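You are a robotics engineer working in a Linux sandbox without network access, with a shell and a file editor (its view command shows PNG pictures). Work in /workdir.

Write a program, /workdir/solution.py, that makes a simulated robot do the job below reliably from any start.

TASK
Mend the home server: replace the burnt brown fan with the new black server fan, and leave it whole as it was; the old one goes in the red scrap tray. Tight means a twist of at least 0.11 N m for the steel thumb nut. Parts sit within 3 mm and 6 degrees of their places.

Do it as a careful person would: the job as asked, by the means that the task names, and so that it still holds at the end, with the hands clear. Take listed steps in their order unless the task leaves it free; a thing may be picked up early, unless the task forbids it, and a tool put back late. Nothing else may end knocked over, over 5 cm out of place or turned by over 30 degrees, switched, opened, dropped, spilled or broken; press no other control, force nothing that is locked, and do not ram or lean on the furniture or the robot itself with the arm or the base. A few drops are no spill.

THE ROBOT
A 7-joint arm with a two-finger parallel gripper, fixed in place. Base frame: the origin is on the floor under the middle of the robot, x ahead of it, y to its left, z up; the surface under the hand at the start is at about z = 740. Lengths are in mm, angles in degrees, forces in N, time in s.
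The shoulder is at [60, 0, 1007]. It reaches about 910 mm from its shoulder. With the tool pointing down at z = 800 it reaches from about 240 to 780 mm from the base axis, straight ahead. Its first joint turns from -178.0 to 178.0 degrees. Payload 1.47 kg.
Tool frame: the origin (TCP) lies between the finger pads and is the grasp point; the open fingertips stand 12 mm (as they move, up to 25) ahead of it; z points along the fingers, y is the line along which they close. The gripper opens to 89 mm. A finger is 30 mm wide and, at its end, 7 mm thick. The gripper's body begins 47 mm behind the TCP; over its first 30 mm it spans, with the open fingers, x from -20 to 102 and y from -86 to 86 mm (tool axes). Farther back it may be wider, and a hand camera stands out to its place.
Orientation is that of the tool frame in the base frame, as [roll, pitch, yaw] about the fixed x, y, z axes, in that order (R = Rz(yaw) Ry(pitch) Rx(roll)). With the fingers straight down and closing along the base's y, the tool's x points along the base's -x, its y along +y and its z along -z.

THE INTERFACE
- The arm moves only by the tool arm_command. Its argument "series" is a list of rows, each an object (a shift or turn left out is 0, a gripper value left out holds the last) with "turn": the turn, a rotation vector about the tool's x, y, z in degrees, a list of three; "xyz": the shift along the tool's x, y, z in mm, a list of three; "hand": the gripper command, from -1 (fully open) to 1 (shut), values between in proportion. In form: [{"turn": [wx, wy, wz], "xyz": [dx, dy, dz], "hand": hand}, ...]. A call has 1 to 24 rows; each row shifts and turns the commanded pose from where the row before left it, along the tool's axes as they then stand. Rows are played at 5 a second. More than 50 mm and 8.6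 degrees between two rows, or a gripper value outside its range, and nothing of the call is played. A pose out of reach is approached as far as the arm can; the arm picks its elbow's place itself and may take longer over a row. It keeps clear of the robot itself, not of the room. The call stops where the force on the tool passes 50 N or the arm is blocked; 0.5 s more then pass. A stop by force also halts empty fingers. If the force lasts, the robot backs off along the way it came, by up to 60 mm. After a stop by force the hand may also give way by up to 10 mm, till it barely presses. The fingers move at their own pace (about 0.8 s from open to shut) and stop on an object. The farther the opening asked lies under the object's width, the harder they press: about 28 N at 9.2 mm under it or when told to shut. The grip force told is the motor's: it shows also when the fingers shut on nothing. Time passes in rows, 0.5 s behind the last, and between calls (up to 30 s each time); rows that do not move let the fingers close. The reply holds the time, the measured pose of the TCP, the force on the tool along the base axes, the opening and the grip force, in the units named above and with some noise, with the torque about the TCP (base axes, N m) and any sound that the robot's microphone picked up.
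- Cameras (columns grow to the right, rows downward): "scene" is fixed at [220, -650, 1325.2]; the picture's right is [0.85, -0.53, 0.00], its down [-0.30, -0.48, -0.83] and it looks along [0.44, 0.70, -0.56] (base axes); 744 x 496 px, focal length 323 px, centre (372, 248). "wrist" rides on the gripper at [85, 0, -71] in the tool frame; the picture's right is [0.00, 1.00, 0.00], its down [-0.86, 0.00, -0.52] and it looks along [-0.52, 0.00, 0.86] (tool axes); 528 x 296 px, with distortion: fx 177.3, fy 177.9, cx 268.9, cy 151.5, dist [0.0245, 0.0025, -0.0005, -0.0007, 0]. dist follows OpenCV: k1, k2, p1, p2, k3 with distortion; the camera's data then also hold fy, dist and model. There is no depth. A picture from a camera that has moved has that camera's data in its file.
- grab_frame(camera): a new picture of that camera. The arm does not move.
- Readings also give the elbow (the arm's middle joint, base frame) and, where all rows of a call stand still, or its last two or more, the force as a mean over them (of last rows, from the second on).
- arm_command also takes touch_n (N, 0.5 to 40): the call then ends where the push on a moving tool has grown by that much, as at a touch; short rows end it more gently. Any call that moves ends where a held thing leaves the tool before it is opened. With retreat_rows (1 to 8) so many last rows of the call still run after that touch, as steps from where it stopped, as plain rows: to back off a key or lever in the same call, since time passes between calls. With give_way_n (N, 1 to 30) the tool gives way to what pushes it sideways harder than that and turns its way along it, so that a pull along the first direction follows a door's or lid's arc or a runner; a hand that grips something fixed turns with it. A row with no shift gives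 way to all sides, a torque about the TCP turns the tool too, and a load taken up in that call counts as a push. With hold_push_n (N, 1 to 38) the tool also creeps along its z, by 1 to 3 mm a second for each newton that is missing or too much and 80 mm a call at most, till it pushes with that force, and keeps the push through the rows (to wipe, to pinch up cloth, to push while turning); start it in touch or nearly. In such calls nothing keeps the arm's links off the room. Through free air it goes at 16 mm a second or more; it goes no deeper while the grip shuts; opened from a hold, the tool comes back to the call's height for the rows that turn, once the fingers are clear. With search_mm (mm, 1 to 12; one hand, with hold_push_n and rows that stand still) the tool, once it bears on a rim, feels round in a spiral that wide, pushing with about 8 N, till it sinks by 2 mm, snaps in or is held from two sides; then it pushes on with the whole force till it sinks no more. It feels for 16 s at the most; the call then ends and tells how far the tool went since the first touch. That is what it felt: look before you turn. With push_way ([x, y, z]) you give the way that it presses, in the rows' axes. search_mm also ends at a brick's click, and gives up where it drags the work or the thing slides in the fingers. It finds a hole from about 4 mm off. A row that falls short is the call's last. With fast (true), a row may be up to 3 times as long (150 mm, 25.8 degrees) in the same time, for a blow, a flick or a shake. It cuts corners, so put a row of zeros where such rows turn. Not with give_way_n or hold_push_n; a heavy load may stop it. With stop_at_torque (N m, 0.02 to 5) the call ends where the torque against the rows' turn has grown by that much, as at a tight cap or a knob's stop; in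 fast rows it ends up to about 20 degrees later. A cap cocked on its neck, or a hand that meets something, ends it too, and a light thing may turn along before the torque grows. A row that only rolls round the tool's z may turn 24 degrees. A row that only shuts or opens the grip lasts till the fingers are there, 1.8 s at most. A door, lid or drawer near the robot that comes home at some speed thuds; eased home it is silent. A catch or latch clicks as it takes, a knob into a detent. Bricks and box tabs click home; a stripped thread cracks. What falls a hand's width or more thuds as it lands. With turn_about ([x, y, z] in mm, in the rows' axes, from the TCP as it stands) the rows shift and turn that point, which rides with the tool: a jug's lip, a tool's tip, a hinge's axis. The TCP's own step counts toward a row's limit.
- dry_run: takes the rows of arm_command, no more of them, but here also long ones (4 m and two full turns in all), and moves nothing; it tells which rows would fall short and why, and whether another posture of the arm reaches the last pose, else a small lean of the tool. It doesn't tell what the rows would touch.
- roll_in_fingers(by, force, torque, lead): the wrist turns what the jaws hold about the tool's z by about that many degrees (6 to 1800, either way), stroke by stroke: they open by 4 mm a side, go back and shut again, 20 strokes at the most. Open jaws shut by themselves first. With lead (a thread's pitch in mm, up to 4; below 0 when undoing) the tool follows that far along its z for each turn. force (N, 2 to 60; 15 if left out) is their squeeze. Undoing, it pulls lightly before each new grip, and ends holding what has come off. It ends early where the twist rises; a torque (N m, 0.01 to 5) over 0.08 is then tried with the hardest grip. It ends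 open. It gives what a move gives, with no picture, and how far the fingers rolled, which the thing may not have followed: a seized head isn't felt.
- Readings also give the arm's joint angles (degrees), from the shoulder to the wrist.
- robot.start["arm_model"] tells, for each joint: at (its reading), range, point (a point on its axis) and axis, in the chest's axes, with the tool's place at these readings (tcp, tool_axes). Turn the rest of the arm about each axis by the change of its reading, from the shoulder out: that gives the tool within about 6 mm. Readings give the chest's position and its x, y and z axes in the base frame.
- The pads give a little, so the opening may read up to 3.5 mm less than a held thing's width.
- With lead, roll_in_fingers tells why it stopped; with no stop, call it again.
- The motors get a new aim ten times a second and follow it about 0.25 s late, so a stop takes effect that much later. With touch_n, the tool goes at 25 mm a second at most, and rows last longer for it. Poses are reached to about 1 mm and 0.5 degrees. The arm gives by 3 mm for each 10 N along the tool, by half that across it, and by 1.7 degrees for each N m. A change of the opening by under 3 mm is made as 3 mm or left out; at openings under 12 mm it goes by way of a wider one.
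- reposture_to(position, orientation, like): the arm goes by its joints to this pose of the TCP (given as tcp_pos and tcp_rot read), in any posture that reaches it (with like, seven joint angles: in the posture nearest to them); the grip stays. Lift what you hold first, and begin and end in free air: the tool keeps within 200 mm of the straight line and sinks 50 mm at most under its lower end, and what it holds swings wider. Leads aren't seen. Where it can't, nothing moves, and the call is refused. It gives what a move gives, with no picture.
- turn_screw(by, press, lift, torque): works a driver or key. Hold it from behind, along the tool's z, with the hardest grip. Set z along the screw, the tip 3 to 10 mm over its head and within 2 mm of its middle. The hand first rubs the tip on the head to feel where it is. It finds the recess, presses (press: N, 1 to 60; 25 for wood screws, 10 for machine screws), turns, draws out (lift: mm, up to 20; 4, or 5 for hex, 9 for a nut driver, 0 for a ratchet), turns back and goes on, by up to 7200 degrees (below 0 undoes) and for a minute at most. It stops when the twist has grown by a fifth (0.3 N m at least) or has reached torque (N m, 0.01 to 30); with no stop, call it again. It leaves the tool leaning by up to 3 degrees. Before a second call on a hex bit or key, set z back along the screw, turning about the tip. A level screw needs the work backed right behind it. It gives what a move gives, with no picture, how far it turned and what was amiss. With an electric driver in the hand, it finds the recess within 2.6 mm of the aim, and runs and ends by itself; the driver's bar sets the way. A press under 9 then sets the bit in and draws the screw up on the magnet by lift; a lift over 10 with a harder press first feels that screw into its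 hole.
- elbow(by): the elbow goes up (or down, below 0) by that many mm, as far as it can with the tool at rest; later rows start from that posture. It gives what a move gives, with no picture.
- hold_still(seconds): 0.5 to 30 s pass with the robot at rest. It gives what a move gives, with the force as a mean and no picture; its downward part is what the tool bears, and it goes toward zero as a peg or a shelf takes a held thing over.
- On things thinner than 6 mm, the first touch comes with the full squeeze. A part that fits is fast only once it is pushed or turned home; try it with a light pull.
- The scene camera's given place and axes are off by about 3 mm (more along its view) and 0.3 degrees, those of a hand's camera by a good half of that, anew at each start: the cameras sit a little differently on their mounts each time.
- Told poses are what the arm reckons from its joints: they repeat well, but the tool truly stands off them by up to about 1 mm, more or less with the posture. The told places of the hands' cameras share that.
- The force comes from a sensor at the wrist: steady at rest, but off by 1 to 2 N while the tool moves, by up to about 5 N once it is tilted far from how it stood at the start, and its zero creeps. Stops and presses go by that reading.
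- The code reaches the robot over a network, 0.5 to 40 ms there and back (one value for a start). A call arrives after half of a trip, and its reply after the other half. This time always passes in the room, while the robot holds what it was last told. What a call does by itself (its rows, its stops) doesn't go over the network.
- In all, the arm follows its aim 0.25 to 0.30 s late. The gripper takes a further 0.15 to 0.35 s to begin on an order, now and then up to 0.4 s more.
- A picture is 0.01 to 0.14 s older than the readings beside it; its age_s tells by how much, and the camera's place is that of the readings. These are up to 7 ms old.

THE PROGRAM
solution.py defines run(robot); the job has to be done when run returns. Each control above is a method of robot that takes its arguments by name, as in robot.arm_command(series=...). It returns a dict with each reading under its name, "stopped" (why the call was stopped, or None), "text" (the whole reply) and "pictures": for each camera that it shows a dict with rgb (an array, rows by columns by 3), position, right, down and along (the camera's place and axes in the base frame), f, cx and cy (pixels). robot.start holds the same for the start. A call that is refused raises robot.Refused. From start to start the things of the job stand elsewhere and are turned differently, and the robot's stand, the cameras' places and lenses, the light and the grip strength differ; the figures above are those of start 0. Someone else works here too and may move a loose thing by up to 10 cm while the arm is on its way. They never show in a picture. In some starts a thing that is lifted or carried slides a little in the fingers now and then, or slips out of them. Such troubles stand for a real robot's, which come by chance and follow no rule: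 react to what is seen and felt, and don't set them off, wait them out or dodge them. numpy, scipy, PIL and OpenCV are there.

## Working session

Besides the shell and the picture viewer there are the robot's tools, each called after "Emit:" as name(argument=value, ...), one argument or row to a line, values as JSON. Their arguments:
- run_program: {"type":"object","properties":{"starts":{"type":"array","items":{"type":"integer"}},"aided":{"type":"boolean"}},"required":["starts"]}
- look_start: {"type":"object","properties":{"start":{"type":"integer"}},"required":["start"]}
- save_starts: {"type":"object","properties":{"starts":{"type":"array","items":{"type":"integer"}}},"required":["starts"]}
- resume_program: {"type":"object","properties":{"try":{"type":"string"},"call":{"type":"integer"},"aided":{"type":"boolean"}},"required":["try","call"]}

Start 0 reads:
time_s: 0.0
tcp_pos: [190.6, 473.5, 1068.2]
tcp_rot: [-179.9, 0.0, -180.0]
force: [0.0, -0.1, 0.0]
wrist_torque: [0.01, 0.0, 0.0]
grip_width: 88.8
finger_force: 0.0
joint angles: [73.0, 2.4, 1.6, 97.5, -0.1, 80.2, -105.4]
elbow: [76.9, 62.0, 1298.1]
chest position: [-0.1, 0.1, 1007.0]
chest axes: [[1.0, -0.0001, 0.0], [0.0001, 1.0, 0.0], [0.0, 0.0, 1.0]]
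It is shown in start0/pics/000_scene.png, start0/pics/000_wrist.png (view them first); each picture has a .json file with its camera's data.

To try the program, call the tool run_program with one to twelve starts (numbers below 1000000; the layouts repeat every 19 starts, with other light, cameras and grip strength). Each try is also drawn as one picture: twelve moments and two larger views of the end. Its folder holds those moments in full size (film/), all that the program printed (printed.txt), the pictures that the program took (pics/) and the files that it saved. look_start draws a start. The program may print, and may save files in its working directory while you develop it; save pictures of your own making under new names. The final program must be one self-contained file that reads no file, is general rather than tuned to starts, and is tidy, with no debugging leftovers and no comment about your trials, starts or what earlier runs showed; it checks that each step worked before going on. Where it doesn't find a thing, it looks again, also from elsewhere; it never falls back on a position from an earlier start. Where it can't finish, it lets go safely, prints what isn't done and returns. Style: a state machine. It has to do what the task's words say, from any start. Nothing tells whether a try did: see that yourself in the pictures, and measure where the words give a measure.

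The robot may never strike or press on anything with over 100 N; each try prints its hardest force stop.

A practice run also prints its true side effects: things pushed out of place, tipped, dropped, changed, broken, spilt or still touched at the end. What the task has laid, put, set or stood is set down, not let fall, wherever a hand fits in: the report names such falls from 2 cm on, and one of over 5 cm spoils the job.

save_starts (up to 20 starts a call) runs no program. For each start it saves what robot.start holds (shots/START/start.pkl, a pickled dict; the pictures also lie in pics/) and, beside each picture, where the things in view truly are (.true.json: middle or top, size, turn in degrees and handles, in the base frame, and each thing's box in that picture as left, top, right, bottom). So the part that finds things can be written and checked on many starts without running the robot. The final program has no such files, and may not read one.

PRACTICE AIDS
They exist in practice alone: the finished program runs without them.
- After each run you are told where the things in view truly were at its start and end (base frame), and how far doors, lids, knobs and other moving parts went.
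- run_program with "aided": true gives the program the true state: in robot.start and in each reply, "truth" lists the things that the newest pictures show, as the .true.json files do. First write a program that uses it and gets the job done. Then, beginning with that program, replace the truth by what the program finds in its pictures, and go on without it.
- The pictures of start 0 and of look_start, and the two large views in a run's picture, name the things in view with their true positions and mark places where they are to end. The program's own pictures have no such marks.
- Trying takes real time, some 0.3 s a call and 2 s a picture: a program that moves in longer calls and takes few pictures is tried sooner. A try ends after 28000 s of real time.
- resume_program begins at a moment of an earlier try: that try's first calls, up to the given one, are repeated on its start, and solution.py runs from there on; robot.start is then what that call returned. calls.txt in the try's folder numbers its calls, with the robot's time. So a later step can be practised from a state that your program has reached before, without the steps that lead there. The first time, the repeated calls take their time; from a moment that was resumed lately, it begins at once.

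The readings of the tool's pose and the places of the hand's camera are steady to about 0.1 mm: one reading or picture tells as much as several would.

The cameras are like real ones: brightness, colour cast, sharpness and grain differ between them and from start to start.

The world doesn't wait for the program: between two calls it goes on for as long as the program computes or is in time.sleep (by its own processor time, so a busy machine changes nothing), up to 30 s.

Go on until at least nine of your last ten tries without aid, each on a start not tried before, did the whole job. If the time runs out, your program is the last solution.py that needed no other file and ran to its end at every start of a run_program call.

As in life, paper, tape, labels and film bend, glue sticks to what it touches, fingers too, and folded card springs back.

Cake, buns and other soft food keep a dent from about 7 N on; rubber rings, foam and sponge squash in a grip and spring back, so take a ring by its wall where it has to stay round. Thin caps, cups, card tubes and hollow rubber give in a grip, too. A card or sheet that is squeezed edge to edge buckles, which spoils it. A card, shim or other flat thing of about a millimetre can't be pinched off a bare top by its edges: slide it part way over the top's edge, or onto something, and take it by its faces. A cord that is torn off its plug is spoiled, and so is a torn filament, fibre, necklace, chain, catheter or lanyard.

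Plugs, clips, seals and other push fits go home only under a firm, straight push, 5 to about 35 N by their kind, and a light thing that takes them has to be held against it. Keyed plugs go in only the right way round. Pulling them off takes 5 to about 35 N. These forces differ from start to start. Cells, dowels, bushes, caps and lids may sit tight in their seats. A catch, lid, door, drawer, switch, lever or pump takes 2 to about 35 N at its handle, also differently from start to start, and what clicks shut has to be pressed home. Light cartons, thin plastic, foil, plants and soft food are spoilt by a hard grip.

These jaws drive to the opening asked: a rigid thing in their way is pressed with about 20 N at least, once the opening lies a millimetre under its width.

```bash
cd /workdir && ls -laR . | head -50 && cat start0/pics/*.json && nproc && python3 -c "import cv2, scipy, numpy; print(cv2.__version__, scipy.__version__, numpy.__version__)"
```

```text
.:
total 16
drwxr-xr-x  4 agent agent 4096 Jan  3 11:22 .
drwxr-xr-x 22 root  root  4096 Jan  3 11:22 ..
drwxr-xr-x  2 agent agent 4096 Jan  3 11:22 pics
drwxr-xr-x  3 agent agent 4096 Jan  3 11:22 start0

./pics:
total 8
drwxr-xr-x 2 agent agent 4096 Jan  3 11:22 .
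drwxr-xr-x 4 agent agent 4096 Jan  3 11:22 ..

./start0:
total 12
drwxr-xr-x 3 agent agent 4096 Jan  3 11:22 .
drwxr-xr-x 4 agent agent 4096 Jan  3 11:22 ..
drwxr-xr-x 2 agent agent 4096 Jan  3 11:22 pics

./start0/pics:
total 716
drwxr-xr-x 2 agent agent   4096 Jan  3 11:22 .
drwxr-xr-x 3 agent agent   4096 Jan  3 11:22 ..
-rw-r--r-- 1 agent agent    197 Jan  1  1970 000_scene.json
-rw-r--r-- 1 agent agent 489360 Jan  1  1970 000_scene.png
-rw-r--r-- 1 agent agent    273 Jan  1  1970 000_wrist.json
-rw-r--r-- 1 agent agent 222360 Jan  1  1970 000_wrist.png
{"position": [220.0, -650.0, 1325.2], "right": [0.8454, -0.5341, 0.0], "down": [-0.3012, -0.4768, -0.8258], "along": [0.4411, 0.6982, -0.5639], "f": 322.9, "cx": 372.0, "cy": 248.0, "age_s": 0.116}{"position": [106.5, 472.8, 1140.1], "right": [-0.0016, 1.0, -0.0004], "down": [0.8554, 0.0016, 0.5179], "along": [0.5179, 0.0005, -0.8554], "f": 177.3, "cx": 268.9, "cy": 151.5, "fy": 177.9, "dist": [0.0245, 0.0025, -0.0005, -0.0007, 0], "model": "radial", "age_s": 0.133}2
4.12.0 1.16.1 2.3.5
```

View /workdir/start0/pics/000_scene.png

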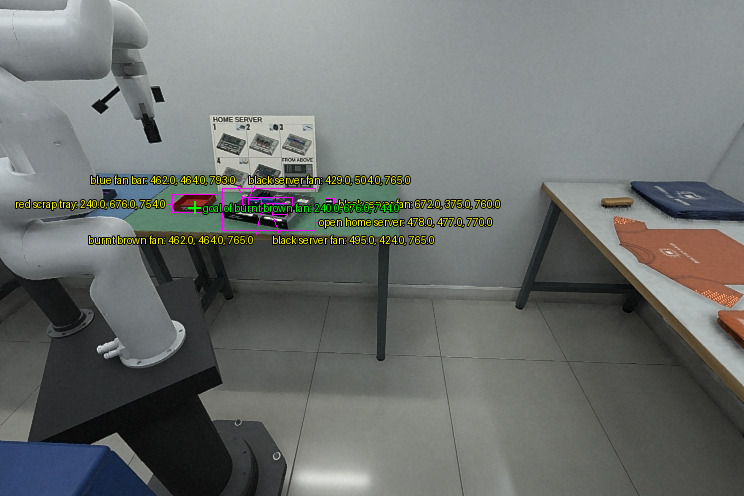

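View /workdir/start0/pics/000_wrist.png

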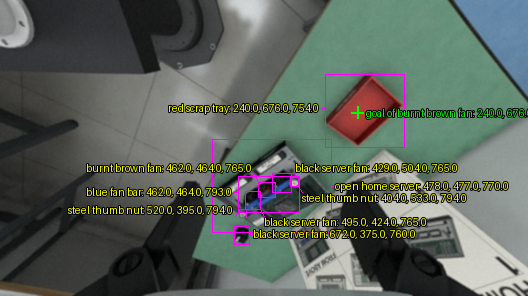

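Emit:
save_starts(
  starts=[0,1,2,3,4,5,6,7,8,9,10,11,12,13,14,15,16,17,18],
)

```text
shots/0: start.pkl, pics/000_scene.true.json, pics/000_wrist.true.json
shots/1: start.pkl, pics/000_scene.true.json, pics/000_wrist.true.json
shots/2: start.pkl, pics/000_scene.true.json, pics/000_wrist.true.json
shots/3: start.pkl, pics/000_scene.true.json, pics/000_wrist.true.json
shots/4: start.pkl, pics/000_scene.true.json, pics/000_wrist.true.json
shots/5: start.pkl, pics/000_scene.true.json, pics/000_wrist.true.json
shots/6: start.pkl, pics/000_scene.true.json, pics/000_wrist.true.json
shots/7: start.pkl, pics/000_scene.true.json, pics/000_wrist.true.json
shots/8: start.pkl, pics/000_scene.true.json, pics/000_wrist.true.json
shots/9: start.pkl, pics/000_scene.true.json, pics/000_wrist.true.json
shots/10: start.pkl, pics/000_scene.true.json, pics/000_wrist.true.json
shots/11: start.pkl, pics/000_scene.true.json, pics/000_wrist.true.json
shots/12: start.pkl, pics/000_scene.true.json, pics/000_wrist.true.json
shots/13: start.pkl, pics/000_scene.true.json, pics/000_wrist.true.json
shots/14: start.pkl, pics/000_scene.true.json, pics/000_wrist.true.json
shots/15: start.pkl, pics/000_scene.true.json, pics/000_wrist.true.json
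shots/16: start.pkl, pics/000_scene.true.json, pics/000_wrist.true.json
shots/17: start.pkl, pics/000_scene.true.json, pics/000_wrist.true.json
shots/18: start.pkl, pics/000_scene.true.json, pics/000_wrist.true.json
```

Emit:
look_start(
  start=1,
)

```text
time_s: 0.0
tcp_pos: [89.7, 455.8, 997.2]
tcp_rot: [-180.0, 0.0, 179.9]
force: [0.0, 0.1, 0.0]
wrist_torque: [-0.01, 0.0, -0.01]
grip_width: 88.8
finger_force: 0.1
joint angles: [85.8, -3.5, 0.5, 115.9, 0.0, 67.6, -93.7]
elbow: [62.0, 33.9, 1303.0]
chest position: [-0.0, -0.0, 1006.8]
chest axes: [[1.0, -0.0002, 0.0], [0.0002, 1.0, 0.0], [0.0, 0.0, 1.0]]
pictures: runs/002_start1/pics/000_scene.png, runs/002_start1/pics/000_wrist.png
```

```bash
cd /workdir && ls shots/0 shots/0/pics && cat shots/0/pics/*.true.json && python3 -c "
import pickle
d=pickle.load(open('shots/0/start.pkl','rb'))
for k,v in d.items():
    if k=='pictures':
        for c,p in v.items(): print(c,{a:(b if a!='rgb' else b.shape) for a,b in p.items()})
    else: print(k,v)
"
```

```text
shots/0:
pics
start.pkl

shots/0/pics:
000_scene.json
000_scene.png
000_scene.true.json
000_wrist.json
000_wrist.png
000_wrist.true.json
{"time_s": 0.0, "things": [{"name": "open home server", "centre": [478.0, 477.0, 770.0], "size": [264.0, 213.0, 61.0], "yaw": -50.0, "tilt": 0, "foot_top_z": [740.0, 801.0], "box": [222, 188, 315, 230]}, {"name": "black server fan", "centre": [429.0, 504.0, 765.0], "size": [40.0, 28.0, 40.0], "yaw": -50.0, "tilt": 0, "foot_top_z": [745.0, 785.0], "box": [248, 199, 261, 210]}, {"name": "black server fan", "centre": [672.0, 375.0, 760.0], "size": [40.0, 28.0, 40.0], "yaw": -120.0, "tilt": 0, "foot_top_z": [740.0, 780.0], "box": [325, 198, 334, 211]}, {"name": "black server fan", "centre": [495.0, 424.0, 765.0], "size": [40.0,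 28.0, 40.0], "yaw": -50.0, "tilt": 0, "foot_top_z": [745.0, 785.0], "box": [272, 203, 287, 214]}, {"name": "blue fan bar", "centre": [462.0, 464.0, 793.0], "size": [204.0, 14.0, 17.0], "yaw": -50.0, "tilt": 0, "foot_top_z": [785.0, 802.0], "box": [242, 197, 292, 208]}, {"name": "steel thumb nut", "centre": [404.0, 533.0, 794.0], "size": [20.0, 20.0, 13.0], "yaw": -50.0, "tilt": 0, "foot_top_z": [788.0, 801.0]}, {"name": "steel thumb nut", "centre": [520.0, 395.0, 794.0], "size": [20.0, 20.0, 13.0], "yaw": -50.0, "tilt": 0, "foot_top_z": [788.0, 801.0]}, {"name": "burnt brown fan", "centre": [462.0, 464.0, 765.0], "size": [40.0, 28.0, 40.0], "yaw": -50.0, "tilt": 0, "foot_top_z": [745.0, 785.0], "box": [260, 203, 273, 212]}, {"name": "red scrap tray", "top": [240.0, 676.0, 744.0], "size": [114.0, 94.0], "yaw": -34.0}, {"name": "red scrap tray", "centre": [240.0, 676.0, 754.0], "size": [120.0, 100.0, 28.0], "yaw": -34.0, "tilt": 0, "foot_top_z": [740.0, 768.0], "box": [172, 194, 217, 212]}]}{"time_s": 0.0, "things": [{"name": "open home server", "centre": [478.0, 477.0, 770.0], "size": [264.0, 213.0, 61.0], "yaw": -50.0, "tilt": 0, "foot_top_z": [740.0, 801.0], "box": [212, 139, 331, 232]}, {"name": "black server fan", "centre": [429.0, 504.0, 765.0], "size": [40.0, 28.0, 40.0], "yaw": -50.0, "tilt": 0, "foot_top_z": [745.0, 785.0], "box": [272, 173, 291, 192]}, {"name": "black server fan", "centre": [672.0, 375.0, 760.0], "size": [40.0, 28.0, 40.0], "yaw": -120.0, "tilt": 0, "foot_top_z": [740.0, 780.0], "box": [234, 226, 249, 244]}, {"name": "black server fan", "centre": [495.0, 424.0, 765.0], "size": [40.0, 28.0, 40.0], "yaw": -50.0, "tilt": 0, "foot_top_z": [745.0, 785.0], "box": [245, 191, 260, 209]}, {"name": "blue fan bar", "centre": [462.0, 464.0, 793.0], "size":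 [204.0, 14.0, 17.0], "yaw": -50.0, "tilt": 0, "foot_top_z": [785.0, 802.0], "box": [238, 176, 299, 212]}, {"name": "steel thumb nut", "centre": [404.0, 533.0, 794.0], "size": [20.0, 20.0, 13.0], "yaw": -50.0, "tilt": 0, "foot_top_z": [788.0, 801.0], "box": [290, 177, 298, 186]}, {"name": "steel thumb nut", "centre": [520.0, 395.0, 794.0], "size": [20.0, 20.0, 13.0], "yaw": -50.0, "tilt": 0, "foot_top_z": [788.0, 801.0], "box": [239, 209, 246, 217]}, {"name": "burnt brown fan", "centre": [462.0, 464.0, 765.0], "size": [40.0, 28.0, 40.0], "yaw": -50.0, "tilt": 0, "foot_top_z": [745.0, 785.0], "box": [258, 182, 275, 197]}, {"name": "red scrap tray", "top": [240.0, 676.0, 744.0], "size": [114.0, 94.0], "yaw": -34.0}, {"name": "red scrap tray", "centre": [240.0, 676.0, 754.0], "size": [120.0, 100.0, 28.0], "yaw": -34.0, "tilt": 0, "foot_top_z": [740.0, 768.0], "box": [325, 74, 404, 147]}]}stopped None
text time_s: 0.0
tcp_pos: [190.6, 473.5, 1068.2]
tcp_rot: [-179.9, 0.0, -180.0]
force: [0.0, -0.1, 0.0]
wrist_torque: [0.01, 0.0, 0.0]
grip_width: 88.8
finger_force: 0.0
joint angles: [73.0, 2.4, 1.6, 97.5, -0.1, 80.2, -105.4]
elbow: [76.9, 62.0, 1298.1]
chest position: [-0.1, 0.1, 1007.0]
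chest axes: [[1.0, -0.0001, 0.0], [0.0001, 1.0, 0.0], [0.0, 0.0, 1.0]]
time_s 0.0
tcp_pos [190.6, 473.5, 1068.2]
tcp_rot [-179.9, 0.0, -180.0]
force [0.0, -0.1, 0.0]
wrist_torque [0.01, 0.0, 0.0]
grip_width 88.8
finger_force 0.0
joint angles [73.0, 2.4, 1.6, 97.5, -0.1, 80.2, -105.4]
elbow [76.9, 62.0, 1298.1]
chest position [-0.1, 0.1, 1007.0]
chest axes [[1.0, -0.0001, 0.0], [0.0001, 1.0, 0.0], [0.0, 0.0, 1.0]]
scene {'position': array([ 220. , -650. , 1325.2]), 'right': array([ 0.8454, -0.5341,  0.    ]), 'down': array([-0.3012, -0.4768, -0.8258]), 'along': array([ 0.4411,  0.6982, -0.5639]), 'f': 322.9, 'cx': 372.0, 'cy': 248.0, 'age_s': 0.116, 'rgb': (496, 744, 3)}
wrist {'position': array([ 106.5,  472.8, 1140.1]), 'right': array([-1.6e-03,  1.0e+00, -4.0e-04]), 'down': array([0.8554, 0.0016, 0.5179]), 'along': array([ 5.179e-01,  5.000e-04, -8.554e-01]), 'f': 177.3, 'cx': 268.9, 'cy': 151.5, 'fy': 177.9, 'dist': array([ 0.0245,  0.0025, -0.0005, -0.0007,  0.    ]), 'model': 'radial', 'age_s': 0.133, 'rgb': (296, 528, 3)}
arm_model {'at': [73.01, 2.37, 1.64, 97.51, -0.1, 80.17, -105.39], 'range': [[-175.0, 175.0], [-116.0, 118.0], [-175.0, 175.0], [-3.0, 181.0], [-175.0, 175.0], [-95.0, 178.0], [-175.0, 175.0]], 'point': [[60.0, 0.0, 0.0], [60.0, 0.0, 0.0], [63.5, 11.6, 292.7], [77.4, 62.2, 290.6], [170.3, 400.4, 308.2], [170.3, 400.4, 308.2], [190.4, 473.6, 211.1]], 'axis': [[0.0, 0.0, 1.0], [-0.9563, 0.2923, 0.0], [0.0121, 0.0395, 0.9991], [-0.9643, 0.2648, 0.0012], [0.2607, 0.9501, -0.1715], [-0.9644, 0.2645, -0.0006], [0.0004, -0.0009, -1.0]], 'slides': [False, False, False, False, False, False, False], 'tcp': [190.5, 473.4, 61.3], 'tool_axes': [[-1.0, -0.0009, -0.0004], [-0.0009, 1.0, -0.0009], [0.0004, -0.0009, -1.0]]}
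```

View /workdir/runs/002_start1/pics/000_scene.png

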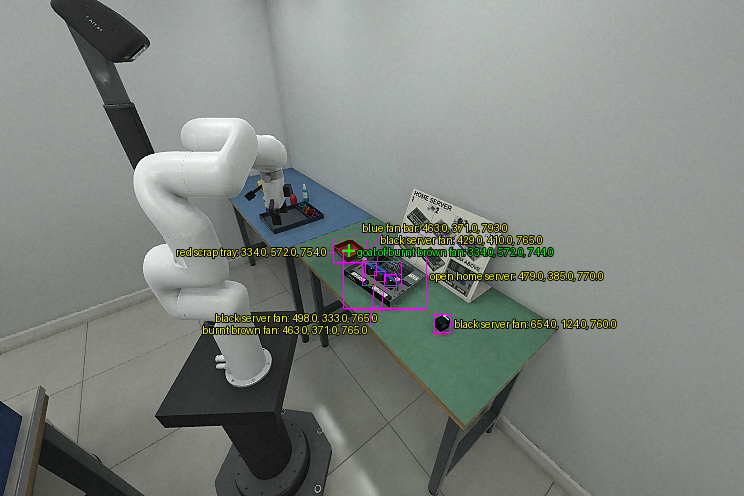

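View /workdir/runs/002_start1/pics/000_wrist.png

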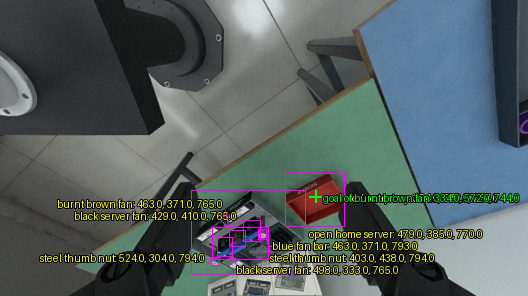

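```bash
cd /workdir && cat > summ.py <<'E'
import json,pickle,numpy as np
for s in range(19):
    d=pickle.load(open(f'shots/{s}/start.pkl','rb'))
    T={}
    for c in('scene','wrist'):
        for t in json.load(open(f'shots/{s}/pics/000_{c}.true.json'))['things']:
            T[(t['name'],tuple(t.get('centre',t.get('top'))))]=t
    print('---',s,d['tcp_pos'],d['tcp_rot'],d['joint angles'],'scene',d['pictures']['scene']['position'],d['pictures']['scene']['f'],d['pictures']['scene']['rgb'].shape,'wr',d['pictures']['wrist']['f'],d['pictures']['wrist']['rgb'].shape)
    srv=[t for t in T.values() if t['name']=='open home server'][0]
    a=np.radians(srv['yaw']);R=np.array([[np.cos(a),np.sin(a)],[-np.sin(a),np.cos(a)]])
    for k,t in T.items():
        p=np.array(k[1]);l=R@(p[:2]-srv['centre'][:2])
        print('  ',k[0],k[1],t['size'],t['yaw'],'loc',l.round(0),'r',round(np.hypot(p[0]-60,p[1])))
E
python3 summ.py
python3 -c "
from PIL import Image
for c,w,h,n in(('scene',744,496,3),('wrist',528,296,4)):
  for part in range(2 if c=='scene' else 1):
    ids=list(range(19)) if c=='wrist' else list(range(part*9,min(19,part*9+9+part)))
    rows=(len(ids)+n-1)//n
    im=Image.new('RGB',(w*n,h*rows))
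    for i,s in enumerate(ids): im.paste(Image.open(f'shots/{s}/pics/000_{c}.png').resize((w,h)),((i%n)*w,(i//n)*h))
    im.save(f'/tmp/{c}{part}.png')
"
```

```text
--- 0 [190.6, 473.5, 1068.2] [-179.9, 0.0, -180.0] [73.0, 2.4, 1.6, 97.5, -0.1, 80.2, -105.4] scene [ 220.  -650.  1325.2] 322.9 (496, 744, 3) wr 177.3 (296, 528, 3)
   open home server (478.0, 477.0, 770.0) [264.0, 213.0, 61.0] -50.0 loc [0. 0.] r 634
   black server fan (429.0, 504.0, 765.0) [40.0, 28.0, 40.0] -50.0 loc [-52. -20.] r 625
   black server fan (672.0, 375.0, 760.0) [40.0, 28.0, 40.0] -120.0 loc [203.  83.] r 718
   black server fan (495.0, 424.0, 765.0) [40.0, 28.0, 40.0] -50.0 loc [ 52. -21.] r 607
   blue fan bar (462.0, 464.0, 793.0) [204.0, 14.0, 17.0] -50.0 loc [ -0. -21.] r 614
   steel thumb nut (404.0, 533.0, 794.0) [20.0, 20.0, 13.0] -50.0 loc [-90. -21.] r 634
   steel thumb nut (520.0, 395.0, 794.0) [20.0, 20.0, 13.0] -50.0 loc [ 90. -21.] r 606
   burnt brown fan (462.0, 464.0, 765.0) [40.0, 28.0, 40.0] -50.0 loc [ -0. -21.] r 614
   red scrap tray (240.0, 676.0, 744.0) [114.0, 94.0] -34.0 loc [-305.  -54.] r 700
   red scrap tray (240.0, 676.0, 754.0) [120.0, 100.0, 28.0] -34.0 loc [-305.  -54.] r 700
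--- 1 [89.7, 455.8, 997.2] [-180.0, 0.0, 179.9] [85.8, -3.5, 0.5, 115.9, 0.0, 67.6, -93.7] scene [ 400.  -500.  1485.2] 282.1 (496, 744, 3) wr 177.3 (296, 528, 3)
   open home server (479.0, 385.0, 770.0) [264.0, 213.0, 61.0] -48.0 loc [0. 0.] r 569
   black server fan (429.0, 410.0, 765.0) [40.0, 28.0, 40.0] -48.0 loc [-52. -20.] r 552
   black server fan (654.0, 124.0, 760.0) [40.0, 28.0, 40.0] 28.0 loc [311. -45.] r 607
   black server fan (498.0, 333.0, 765.0) [40.0, 28.0, 40.0] -48.0 loc [ 51. -21.] r 550
   blue fan bar (463.0, 371.0, 793.0) [204.0, 14.0, 17.0] -48.0 loc [ -0. -21.] r 548
   steel thumb nut (403.0, 438.0, 794.0) [20.0, 20.0, 13.0] -48.0 loc [-90. -21.] r 556
   steel thumb nut (524.0, 304.0, 794.0) [20.0, 20.0, 13.0] -48.0 loc [ 90. -21.] r 555
   burnt brown fan (463.0, 371.0, 765.0) [40.0, 28.0, 40.0] -48.0 loc [ -0. -21.] r 548
   red scrap tray (334.0, 572.0, 744.0) [114.0, 94.0] -54.0 loc [-236.   17.] r 634
   red scrap tray (334.0, 572.0, 754.0) [120.0, 100.0, 28.0] -54.0 loc [-236.   17.] r 634
--- 2 [359.4, 125.8, 1091.4] [-180.0, 0.1, 179.9] [59.0, -34.0, -25.6, 123.6, -14.0, 87.7, -142.0] scene [ 220.   500.  1485.2] 348.8 (496, 744, 3) wr 177.3 (296, 528, 3)
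   open home server (544.0, 277.0, 770.0) [264.0, 213.0, 61.0] -43.0 loc [0. 0.] r 558
   black server fan (492.0, 298.0, 765.0) [40.0, 28.0, 40.0] -43.0 loc [-52. -20.] r 525
   black server fan (726.0, 199.0, 760.0) [40.0, 28.0, 40.0] 180.0 loc [186.  67.] r 695
   black server fan (568.0, 227.0, 765.0) [40.0, 28.0, 40.0] -43.0 loc [ 52. -20.] r 556
   blue fan bar (530.0, 263.0, 793.0) [204.0, 14.0, 17.0] -43.0 loc [ -1. -20.] r 539
   steel thumb nut (465.0, 324.0, 794.0) [20.0, 20.0, 13.0] -43.0 loc [-90. -20.] r 519
   steel thumb nut (595.0, 201.0, 794.0) [20.0, 20.0, 13.0] -43.0 loc [ 89. -21.] r 572
   burnt brown fan (530.0, 263.0, 765.0) [40.0, 28.0, 40.0] -43.0 loc [ -1. -20.] r 539
   red scrap tray (315.0, 533.0, 744.0) [114.0, 94.0] -47.0 loc [-342.   31.] r 591
--- 3 [128.1, 437.7, 1012.5] [-180.0, 0.0, 180.0] [78.9, -6.6, 2.1, 116.6, 0.3, 69.9, -99.1] scene [ 400.   650.  1485.1] 282.3 (496, 744, 3) wr 177.3 (296, 528, 3)
   open home server (416.0, 437.0, 770.0) [264.0, 213.0, 61.0] -10.0 loc [0. 0.] r 564
   black server fan (361.0, 427.0, 765.0) [40.0, 28.0, 40.0] -10.0 loc [-52. -19.] r 522
   black server fan (576.0, 253.0, 760.0) [40.0, 28.0, 40.0] 168.0 loc [ 190. -153.] r 575
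   black server fan (463.0, 408.0, 765.0) [40.0, 28.0, 40.0] -10.0 loc [ 51. -20.] r 573
   blue fan bar (412.0, 417.0, 793.0) [204.0, 14.0, 17.0] -10.0 loc [ -0. -20.] r 546
   steel thumb nut (323.0, 433.0, 794.0) [20.0, 20.0, 13.0] -10.0 loc [-91. -20.] r 507
   steel thumb nut (501.0, 401.0, 794.0) [20.0, 20.0, 13.0] -10.0 loc [ 90. -21.] r 596
   burnt brown fan (412.0, 417.0, 765.0) [40.0, 28.0, 40.0] -10.0 loc [ -0. -20.] r 546
   red scrap tray (201.0, 574.0, 744.0) [114.0, 94.0] -31.0 loc [-236.   98.] r 591
   red scrap tray (201.0, 574.0, 754.0) [120.0, 100.0, 28.0] -31.0 loc [-236.   98.] r 591
--- 4 [374.6, 115.3, 1086.4] [180.0, 0.0, 180.0] [69.0, -36.0, -34.4, 122.6, -19.4, 88.4, -139.5] scene [ 220.  -650.  1325.1] 302.0 (496, 744, 3) wr 177.3 (296, 528, 3)
   open home server (519.0, 370.0, 770.0) [264.0, 213.0, 61.0] -23.0 loc [0. 0.] r 590
   black server fan (463.0, 371.0, 765.0) [40.0, 28.0, 40.0] -23.0 loc [-52. -21.] r 548
   black server fan (641.0, 195.0, 760.0) [40.0, 28.0, 40.0] 157.0 loc [ 181. -113.] r 613
   black server fan (559.0, 331.0, 765.0) [40.0, 28.0, 40.0] -23.0 loc [ 52. -20.] r 599
   blue fan bar (511.0, 351.0, 793.0) [204.0, 14.0, 17.0] -23.0 loc [  0. -21.] r 571
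   steel thumb nut (428.0, 386.0, 794.0) [20.0, 20.0, 13.0] -23.0 loc [-90. -21.] r 533
   steel thumb nut (594.0, 316.0, 794.0) [20.0, 20.0, 13.0] -23.0 loc [ 90. -20.] r 620
   burnt brown fan (511.0, 351.0, 765.0) [40.0, 28.0, 40.0] -23.0 loc [  0. -21.] r 571
   red scrap tray (356.0, 555.0, 744.0) [114.0, 94.0] -44.0 loc [-222.  107.] r 629
--- 5 [123.5, 453.3, 1005.6] [180.0, 0.0, -180.0] [78.6, -3.5, 3.3, 114.5, 0.2, 69.1, -98.2] scene [ 400.  -650.  1325.2] 335.3 (496, 744, 3) wr 177.3 (296, 528, 3)
   open home server (371.0, 491.0, 770.0) [264.0, 213.0, 61.0] -56.0 loc [0. 0.] r 581
   black server fan (325.0, 523.0, 765.0) [40.0, 28.0, 40.0] -56.0 loc [-52. -20.] r 586
   black server fan (692.0, 397.0, 760.0) [40.0, 28.0, 40.0] 25.0 loc [257. 214.] r 746
   black server fan (383.0, 437.0, 765.0) [40.0, 28.0, 40.0] -56.0 loc [ 51. -20.] r 543
   blue fan bar (354.0, 480.0, 793.0) [204.0, 14.0, 17.0] -56.0 loc [ -0. -20.] r 563
   steel thumb nut (304.0, 555.0, 794.0) [20.0, 20.0, 13.0] -56.0 loc [-91. -20.] r 606
   steel thumb nut (404.0, 405.0, 794.0) [20.0, 20.0, 13.0] -56.0 loc [ 90. -21.] r 531
   burnt brown fan (354.0, 480.0, 765.0) [40.0, 28.0, 40.0] -56.0 loc [ -0. -20.] r 563
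   red scrap tray (145.0, 670.0, 744.0) [114.0, 94.0] -36.0 loc [-275.  -87.] r 675
   red scrap tray (145.0, 670.0, 754.0) [120.0, 100.0, 28.0] -36.0 loc [-275.  -87.] r 675
--- 6 [67.0, 372.5, 1082.8] [-180.0, 0.0, -179.9] [87.4, -20.5, 1.3, 118.4, 0.4, 82.1, -91.5] scene [ 400.  -500.  1325.1] 369.5 (496, 744, 3) wr 177.3 (296, 528, 3)
   open home server (378.0, 603.0, 770.0) [264.0, 213.0, 61.0] -44.0 loc [0. 0.] r 682
   black server fan (326.0, 624.0, 765.0) [40.0, 28.0, 40.0] -44.0 loc [-52. -21.] r 678
   black server fan (544.0, 491.0, 760.0) [40.0, 28.0, 40.0] 13.0 loc [197.  35.] r 689
   black server fan (401.0, 552.0, 765.0) [40.0, 28.0, 40.0] -44.0 loc [ 52. -21.] r 649
   blue fan bar (363.0, 588.0, 793.0) [204.0, 14.0, 17.0] -44.0 loc [ -0. -21.] r 661
   steel thumb nut (299.0, 651.0, 794.0) [20.0, 20.0, 13.0] -44.0 loc [-90. -20.] r 693
   steel thumb nut (428.0, 525.0, 794.0) [20.0, 20.0, 13.0] -44.0 loc [ 90. -21.] r 641
   burnt brown fan (363.0, 588.0, 765.0) [40.0, 28.0, 40.0] -44.0 loc [ -0. -21.] r 661
   red scrap tray (192.0, 744.0, 744.0) [114.0, 94.0] -35.0 loc [-232.  -28.] r 756
--- 7 [171.9, 495.3, 1015.1] [180.0, 0.0, 180.0] [77.1, 5.8, 0.2, 102.0, 0.0, 72.1, -102.7] scene [ 400.  -650.  1485.1] 331.5 (496, 744, 3) wr 177.3 (296, 528, 3)
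   open home server (479.0, 410.0, 770.0) [264.0, 213.0, 61.0] -31.0 loc [0. 0.] r 586
   black server fan (424.0, 419.0, 765.0) [40.0, 28.0, 40.0] -31.0 loc [-52. -21.] r 555
   black server fan (601.0, 215.0, 760.0) [40.0, 28.0, 40.0] -12.0 loc [ 205. -104.] r 582
   black server fan (513.0, 365.0, 765.0) [40.0, 28.0, 40.0] -31.0 loc [ 52. -21.] r 582
   blue fan bar (469.0, 392.0, 793.0) [204.0, 14.0, 17.0] -31.0 loc [  1. -21.] r 567
   steel thumb nut (392.0, 438.0, 794.0) [20.0, 20.0, 13.0] -31.0 loc [-89. -21.] r 550
   steel thumb nut (546.0, 346.0, 794.0) [20.0, 20.0, 13.0] -31.0 loc [ 90. -20.] r 597
   burnt brown fan (469.0, 392.0, 765.0) [40.0, 28.0, 40.0] -31.0 loc [  1. -21.] r 567
   red scrap tray (263.0, 581.0, 744.0) [114.0, 94.0] -37.0 loc [-273.   35.] r 615
   red scrap tray (263.0, 581.0, 754.0) [120.0, 100.0, 28.0] -37.0 loc [-273.   35.] r 615
--- 8 [474.8, 35.8, 1026.2] [180.0, 0.0, 179.9] [88.0, -39.1, -64.0, 117.6, -34.8, 83.5, -145.2] scene [  50.  -650.  1325.2] 370.2 (496, 744, 3) wr 177.3 (296, 528, 3)
   open home server (587.0, 266.0, 770.0) [264.0, 213.0, 61.0] -54.0 loc [0. 0.] r 590
   black server fan (539.0, 296.0, 765.0) [40.0, 28.0, 40.0] -54.0 loc [-52. -21.] r 563
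   black server fan (821.0, 119.0, 760.0) [40.0, 28.0, 40.0] -96.0 loc [256. 103.] r 770
   black server fan (601.0, 212.0, 765.0) [40.0, 28.0, 40.0] -54.0 loc [ 52. -20.] r 581
   blue fan bar (570.0, 254.0, 793.0) [204.0, 14.0, 17.0] -54.0 loc [ -0. -21.] r 570
   steel thumb nut (517.0, 327.0, 794.0) [20.0, 20.0, 13.0] -54.0 loc [-90. -21.] r 562
   steel thumb nut (623.0, 182.0, 794.0) [20.0, 20.0, 13.0] -54.0 loc [ 89. -20.] r 592
   burnt brown fan (570.0, 254.0, 765.0) [40.0, 28.0, 40.0] -54.0 loc [ -0. -21.] r 570
   red scrap tray (436.0, 493.0, 744.0) [114.0, 94.0] -52.0 loc [-272.   11.] r 620
--- 9 [444.8, 292.6, 1061.3] [-180.0, -0.1, 179.9] [35.9, 0.8, 1.4, 100.5, 0.0, 78.8, -142.7] scene [  50.  -500.  1485.1] 367.9 (496, 744, 3) wr 177.3 (296, 528, 3)
   open home server (498.0, 390.0, 770.0) [264.0, 213.0, 61.0] -41.0 loc [0. 0.] r 586
   black server fan (445.0, 408.0, 765.0) [40.0, 28.0, 40.0] -41.0 loc [-52. -21.] r 561
   black server fan (623.0, 179.0, 760.0) [40.0, 28.0, 40.0] 41.0 loc [233. -77.] r 591
   black server fan (524.0, 340.0, 765.0) [40.0, 28.0, 40.0] -41.0 loc [ 52. -21.] r 575
   blue fan bar (484.0, 374.0, 793.0) [204.0, 14.0, 17.0] -41.0 loc [ -0. -21.] r 565
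   steel thumb nut (416.0, 433.0, 794.0) [20.0, 20.0, 13.0] -41.0 loc [-90. -21.] r 561
   steel thumb nut (552.0, 315.0, 794.0) [20.0, 20.0, 13.0] -41.0 loc [ 90. -21.] r 584
   burnt brown fan (484.0, 374.0, 765.0) [40.0, 28.0, 40.0] -41.0 loc [ -0. -21.] r 565
   red scrap tray (307.0, 601.0, 744.0) [114.0, 94.0] -47.0 loc [-283.   34.] r 650
   server leaflet (648.0, 564.0, 883.0) [420.0, 145.0, 287.0] -48.0 loc [ -1. 230.] r 815
--- 10 [469.1, 95.4, 1020.6] [-180.0, 0.0, 180.0] [93.4, -34.4, -64.5, 118.1, -31.1, 80.0, -140.5] scene [ 220.   650.  1325.2] 289.8 (496, 744, 3) wr 177.3 (296, 528, 3)
   open home server (451.0, 376.0, 770.0) [264.0, 213.0, 61.0] -50.0 loc [0. 0.] r 542
   black server fan (401.0, 403.0, 765.0) [40.0, 28.0, 40.0] -50.0 loc [-53. -21.] r 528
   black server fan (716.0, 298.0, 760.0) [40.0, 28.0, 40.0] 108.0 loc [230. 153.] r 721
   black server fan (469.0, 323.0, 765.0) [40.0, 28.0, 40.0] -50.0 loc [ 52. -20.] r 521
   blue fan bar (435.0, 363.0, 793.0) [204.0, 14.0, 17.0] -50.0 loc [ -0. -21.] r 522
   steel thumb nut (377.0, 432.0, 794.0) [20.0, 20.0, 13.0] -50.0 loc [-90. -21.] r 536
   steel thumb nut (493.0, 294.0, 794.0) [20.0, 20.0, 13.0] -50.0 loc [ 90. -21.] r 523
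   burnt brown fan (435.0, 363.0, 765.0) [40.0, 28.0, 40.0] -50.0 loc [ -0. -21.] r 522
   red scrap tray (187.0, 570.0, 744.0) [114.0, 94.0] -35.0 loc [-318.  -78.] r 584
--- 11 [198.6, 431.2, 1001.6] [180.0, 0.0, -179.9] [68.9, -4.4, 3.1, 116.1, 0.3, 68.2, -108.2] scene [ 400.   650.  1485.1] 249.3 (496, 744, 3) wr 177.3 (296, 528, 3)
   open home server (388.0, 459.0, 770.0) [264.0, 213.0, 61.0] -50.0 loc [0. 0.] r 564
   black server fan (339.0, 486.0, 765.0) [40.0, 28.0, 40.0] -50.0 loc [-52. -20.] r 560
   black server fan (696.0, 314.0, 760.0) [40.0, 28.0, 40.0] -70.0 loc [309. 143.] r 709
   black server fan (405.0, 406.0, 765.0) [40.0, 28.0, 40.0] -50.0 loc [ 52. -21.] r 533
   blue fan bar (372.0, 446.0, 793.0) [204.0, 14.0, 17.0] -50.0 loc [ -0. -21.] r 544
   steel thumb nut (314.0, 515.0, 794.0) [20.0, 20.0, 13.0] -50.0 loc [-90. -21.] r 574
   steel thumb nut (429.0, 377.0, 794.0) [20.0, 20.0, 13.0] -50.0 loc [ 89. -21.] r 528
   burnt brown fan (372.0, 446.0, 765.0) [40.0, 28.0, 40.0] -50.0 loc [ -0. -21.] r 544
   red scrap tray (174.0, 603.0, 744.0) [114.0, 94.0] -32.0 loc [-248.  -71.] r 614
   red scrap tray (174.0, 603.0, 754.0) [120.0, 100.0, 28.0] -32.0 loc [-248.  -71.] r 614
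   server leaflet (556.0, 639.0, 883.0) [420.0, 145.0, 287.0] -31.0 loc [-30. 244.] r 809
--- 12 [333.7, 131.9, 1018.3] [180.0, 0.0, -179.9] [57.0, -38.6, -24.0, 139.0, -15.1, 77.5, -139.0] scene [ 220.   650.  1325.2] 291.7 (496, 744, 3) wr 177.3 (296, 528, 3)
   open home server (431.0, 410.0, 770.0) [264.0, 213.0, 61.0] -23.0 loc [0. 0.] r 553
   black server fan (375.0, 411.0, 765.0) [40.0, 28.0, 40.0] -23.0 loc [-52. -21.] r 518
   black server fan (652.0, 356.0, 760.0) [40.0, 28.0, 40.0] -36.0 loc [225.  37.] r 691
   black server fan (472.0, 371.0, 765.0) [40.0, 28.0, 40.0] -23.0 loc [ 53. -20.] r 554
   blue fan bar (423.0, 391.0, 793.0) [204.0, 14.0, 17.0] -23.0 loc [  0. -21.] r 534
   steel thumb nut (340.0, 426.0, 794.0) [20.0, 20.0, 13.0] -23.0 loc [-90. -21.] r 510
   steel thumb nut (507.0, 357.0, 794.0) [20.0, 20.0, 13.0] -23.0 loc [ 91. -19.] r 572
   burnt brown fan (423.0, 391.0, 765.0) [40.0, 28.0, 40.0] -23.0 loc [  0. -21.] r 534
   red scrap tray (264.0, 584.0, 744.0) [114.0, 94.0] -38.0 loc [-222.   95.] r 619
--- 13 [375.8, -109.5, 1076.8] [179.9, 0.0, -180.0] [-92.4, -50.5, 45.7, 122.6, 33.8, 96.5, 124.9] scene [ 220.   500.  1325.1] 249.3 (496, 744, 3) wr 177.3 (296, 528, 3)
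   open home server (574.0, 154.0, 770.0) [264.0, 213.0, 61.0] -41.0 loc [0. 0.] r 537
   black server fan (521.0, 172.0, 765.0) [40.0, 28.0, 40.0] -41.0 loc [-52. -21.] r 492
   black server fan (682.0, -8.0, 760.0) [40.0, 28.0, 40.0] 85.0 loc [188. -51.] r 622
   black server fan (600.0, 104.0, 765.0) [40.0, 28.0, 40.0] -41.0 loc [ 52. -21.] r 550
   blue fan bar (560.0, 138.0, 793.0) [204.0, 14.0, 17.0] -41.0 loc [ -0. -21.] r 519
   steel thumb nut (493.0, 197.0, 794.0) [20.0, 20.0, 13.0] -41.0 loc [-89. -21.] r 476
   steel thumb nut (628.0, 79.0, 794.0) [20.0, 20.0, 13.0] -41.0 loc [ 90. -21.] r 573
   burnt brown fan (560.0, 138.0, 765.0) [40.0, 28.0, 40.0] -41.0 loc [ -0. -21.] r 519
   red scrap tray (403.0, 417.0, 744.0) [114.0, 94.0] -52.0 loc [-302.   86.] r 540
--- 14 [66.2, 414.4, 1044.8] [-180.0, 0.0, -180.0] [88.8, -12.6, 0.3, 117.4, 0.0, 75.1, -90.9] scene [ 220.  -500.  1325.1] 297.2 (496, 744, 3) wr 177.3 (296, 528, 3)
   open home server (454.0, 355.0, 770.0) [264.0, 213.0, 61.0] -55.0 loc [0. 0.] r 530
   black server fan (408.0, 386.0, 765.0) [40.0, 28.0, 40.0] -55.0 loc [-52. -20.] r 520
   black server fan (596.0, 161.0, 760.0) [40.0, 28.0, 40.0] 87.0 loc [240.   5.] r 560
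   black server fan (468.0, 301.0, 765.0) [40.0, 28.0, 40.0] -55.0 loc [ 52. -20.] r 507
   blue fan bar (438.0, 343.0, 793.0) [204.0, 14.0, 17.0] -55.0 loc [  1. -20.] r 510
   steel thumb nut (386.0, 417.0, 794.0) [20.0, 20.0, 13.0] -55.0 loc [-90. -20.] r 529
   steel thumb nut (490.0, 270.0, 794.0) [20.0, 20.0, 13.0] -55.0 loc [ 90. -19.] r 508
   burnt brown fan (438.0, 343.0, 765.0) [40.0, 28.0, 40.0] -55.0 loc [  1. -20.] r 510
   red scrap tray (242.0, 576.0, 744.0) [114.0, 94.0] -41.0 loc [-303.  -47.] r 604
   red scrap tray (242.0, 576.0, 754.0) [120.0, 100.0, 28.0] -41.0 loc [-303.  -47.] r 604
--- 15 [475.1, 244.1, 1010.5] [-180.0, 0.0, -179.9] [26.1, 0.8, 4.3, 108.8, -0.1, 70.3, -149.5] scene [ 400.   650.  1485.1] 350.3 (496, 744, 3) wr 177.3 (296, 528, 3)
   open home server (616.0, 340.0, 770.0) [264.0, 213.0, 61.0] -61.0 loc [0. 0.] r 652
   black server fan (573.0, 376.0, 765.0) [40.0, 28.0, 40.0] -61.0 loc [-52. -20.] r 636
   black server fan (798.0, 228.0, 760.0) [40.0, 28.0, 40.0] 36.0 loc [186. 105.] r 772
   black server fan (623.0, 285.0, 765.0) [40.0, 28.0, 40.0] -61.0 loc [ 51. -21.] r 631
   blue fan bar (598.0, 330.0, 793.0) [204.0, 14.0, 17.0] -61.0 loc [  0. -21.] r 631
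   steel thumb nut (555.0, 409.0, 794.0) [20.0, 20.0, 13.0] -61.0 loc [-90. -20.] r 642
   steel thumb nut (641.0, 251.0, 794.0) [20.0, 20.0, 13.0] -61.0 loc [ 90. -21.] r 633
   burnt brown fan (598.0, 330.0, 765.0) [40.0, 28.0, 40.0] -61.0 loc [  0. -21.] r 631
   red scrap tray (416.0, 548.0, 744.0) [114.0, 94.0] -45.0 loc [-279.  -74.] r 653
   red scrap tray (416.0, 548.0, 754.0) [120.0, 100.0, 28.0] -45.0 loc [-279.  -74.] r 653
   server leaflet (759.0, 525.0, 883.0) [420.0, 145.0, 287.0] -45.0 loc [-92. 215.] r 874
--- 16 [65.0, 421.8, 1015.4] [-179.9, 0.1, -179.9] [89.1, -10.6, 0.3, 120.3, -0.1, 70.4, -90.7] scene [ 400.  -650.  1325.1] 284.0 (496, 744, 3) wr 177.3 (296, 528, 3)
   open home server (435.0, 357.0, 770.0) [264.0, 213.0, 61.0] -46.0 loc [0. 0.] r 518
   black server fan (384.0, 380.0, 765.0) [40.0, 28.0, 40.0] -46.0 loc [-52. -21.] r 499
   black server fan (637.0, 229.0, 760.0) [40.0, 28.0, 40.0] -92.0 loc [232.  56.] r 621
   black server fan (457.0, 306.0, 765.0) [40.0, 28.0, 40.0] -46.0 loc [ 52. -20.] r 501
   blue fan bar (420.0, 343.0, 793.0) [204.0, 14.0, 17.0] -46.0 loc [ -0. -21.] r 497
   steel thumb nut (357.0, 407.0, 794.0) [20.0, 20.0, 13.0] -46.0 loc [-90. -21.] r 504
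   steel thumb nut (483.0, 278.0, 794.0) [20.0, 20.0, 13.0] -46.0 loc [ 90. -20.] r 506
   burnt brown fan (420.0, 343.0, 765.0) [40.0, 28.0, 40.0] -46.0 loc [ -0. -21.] r 497
   red scrap tray (247.0, 533.0, 744.0) [114.0, 94.0] -41.0 loc [-257.  -13.] r 565
   red scrap tray (247.0, 533.0, 754.0) [120.0, 100.0, 28.0] -41.0 loc [-257.  -13.] r 565
--- 17 [30.8, 439.3, 1056.9] [-179.9, 0.0, 180.0] [91.7, -7.6, 1.9, 110.4, 0.3, 77.2, -86.4] scene [ 400.   500.  1485.2] 336.9 (496, 744, 3) wr 177.3 (296, 528, 3)
   open home server (382.0, 367.0, 770.0) [264.0, 213.0, 61.0] -46.0 loc [0. 0.] r 488
   black server fan (332.0, 390.0, 765.0) [40.0, 28.0, 40.0] -46.0 loc [-51. -20.] r 475
   black server fan (609.0, 331.0, 760.0) [40.0, 28.0, 40.0] -60.0 loc [184. 138.] r 641
   black server fan (404.0, 315.0, 765.0) [40.0, 28.0, 40.0] -46.0 loc [ 53. -20.] r 466
   blue fan bar (368.0, 352.0, 793.0) [204.0, 14.0, 17.0] -46.0 loc [  1. -20.] r 468
   steel thumb nut (305.0, 417.0, 794.0) [20.0, 20.0, 13.0] -46.0 loc [-89. -21.] r 484
   steel thumb nut (430.0, 288.0, 794.0) [20.0, 20.0, 13.0] -46.0 loc [ 90. -20.] r 469
   burnt brown fan (368.0, 353.0, 765.0) [40.0, 28.0, 40.0] -46.0 loc [  0. -20.] r 468
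   red scrap tray (179.0, 521.0, 744.0) [114.0, 94.0] -32.0 loc [-252.  -39.] r 534
   red scrap tray (179.0, 521.0, 754.0) [120.0, 100.0, 28.0] -32.0 loc [-252.  -39.] r 534
--- 18 [240.5, 379.0, 1031.4] [-179.9, 0.0, 180.0] [64.9, -11.3, -0.4, 118.4, -0.1, 73.0, -115.4] scene [ 400.   500.  1325.1] 334.9 (496, 744, 3) wr 177.3 (296, 528, 3)
   open home server (468.0, 292.0, 770.0) [264.0, 213.0, 61.0] -60.0 loc [0. 0.] r 502
   black server fan (425.0, 326.0, 765.0) [40.0, 28.0, 40.0] -60.0 loc [-51. -20.] r 489
   black server fan (588.0, 138.0, 760.0) [40.0, 28.0, 40.0] -138.0 loc [193.  27.] r 546
   black server fan (477.0, 236.0, 765.0) [40.0, 28.0, 40.0] -60.0 loc [ 53. -20.] r 479
   blue fan bar (451.0, 281.0, 793.0) [204.0, 14.0, 17.0] -60.0 loc [  1. -20.] r 481
   steel thumb nut (406.0, 359.0, 794.0) [20.0, 20.0, 13.0] -60.0 loc [-89. -20.] r 499
   steel thumb nut (496.0, 203.0, 794.0) [20.0, 20.0, 13.0] -60.0 loc [ 91. -20.] r 481
   burnt brown fan (451.0, 281.0, 765.0) [40.0, 28.0, 40.0] -60.0 loc [  1. -20.] r 481
   red scrap tray (222.0, 548.0, 744.0) [114.0, 94.0] -43.0 loc [-345.  -85.] r 571
   red scrap tray (222.0, 548.0, 754.0) [120.0, 100.0, 28.0] -43.0 loc [-345.  -85.] r 571
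   server leaflet (586.0, 530.0, 883.0) [420.0, 145.0, 287.0] -43.0 loc [-147.  221.] r 747
```

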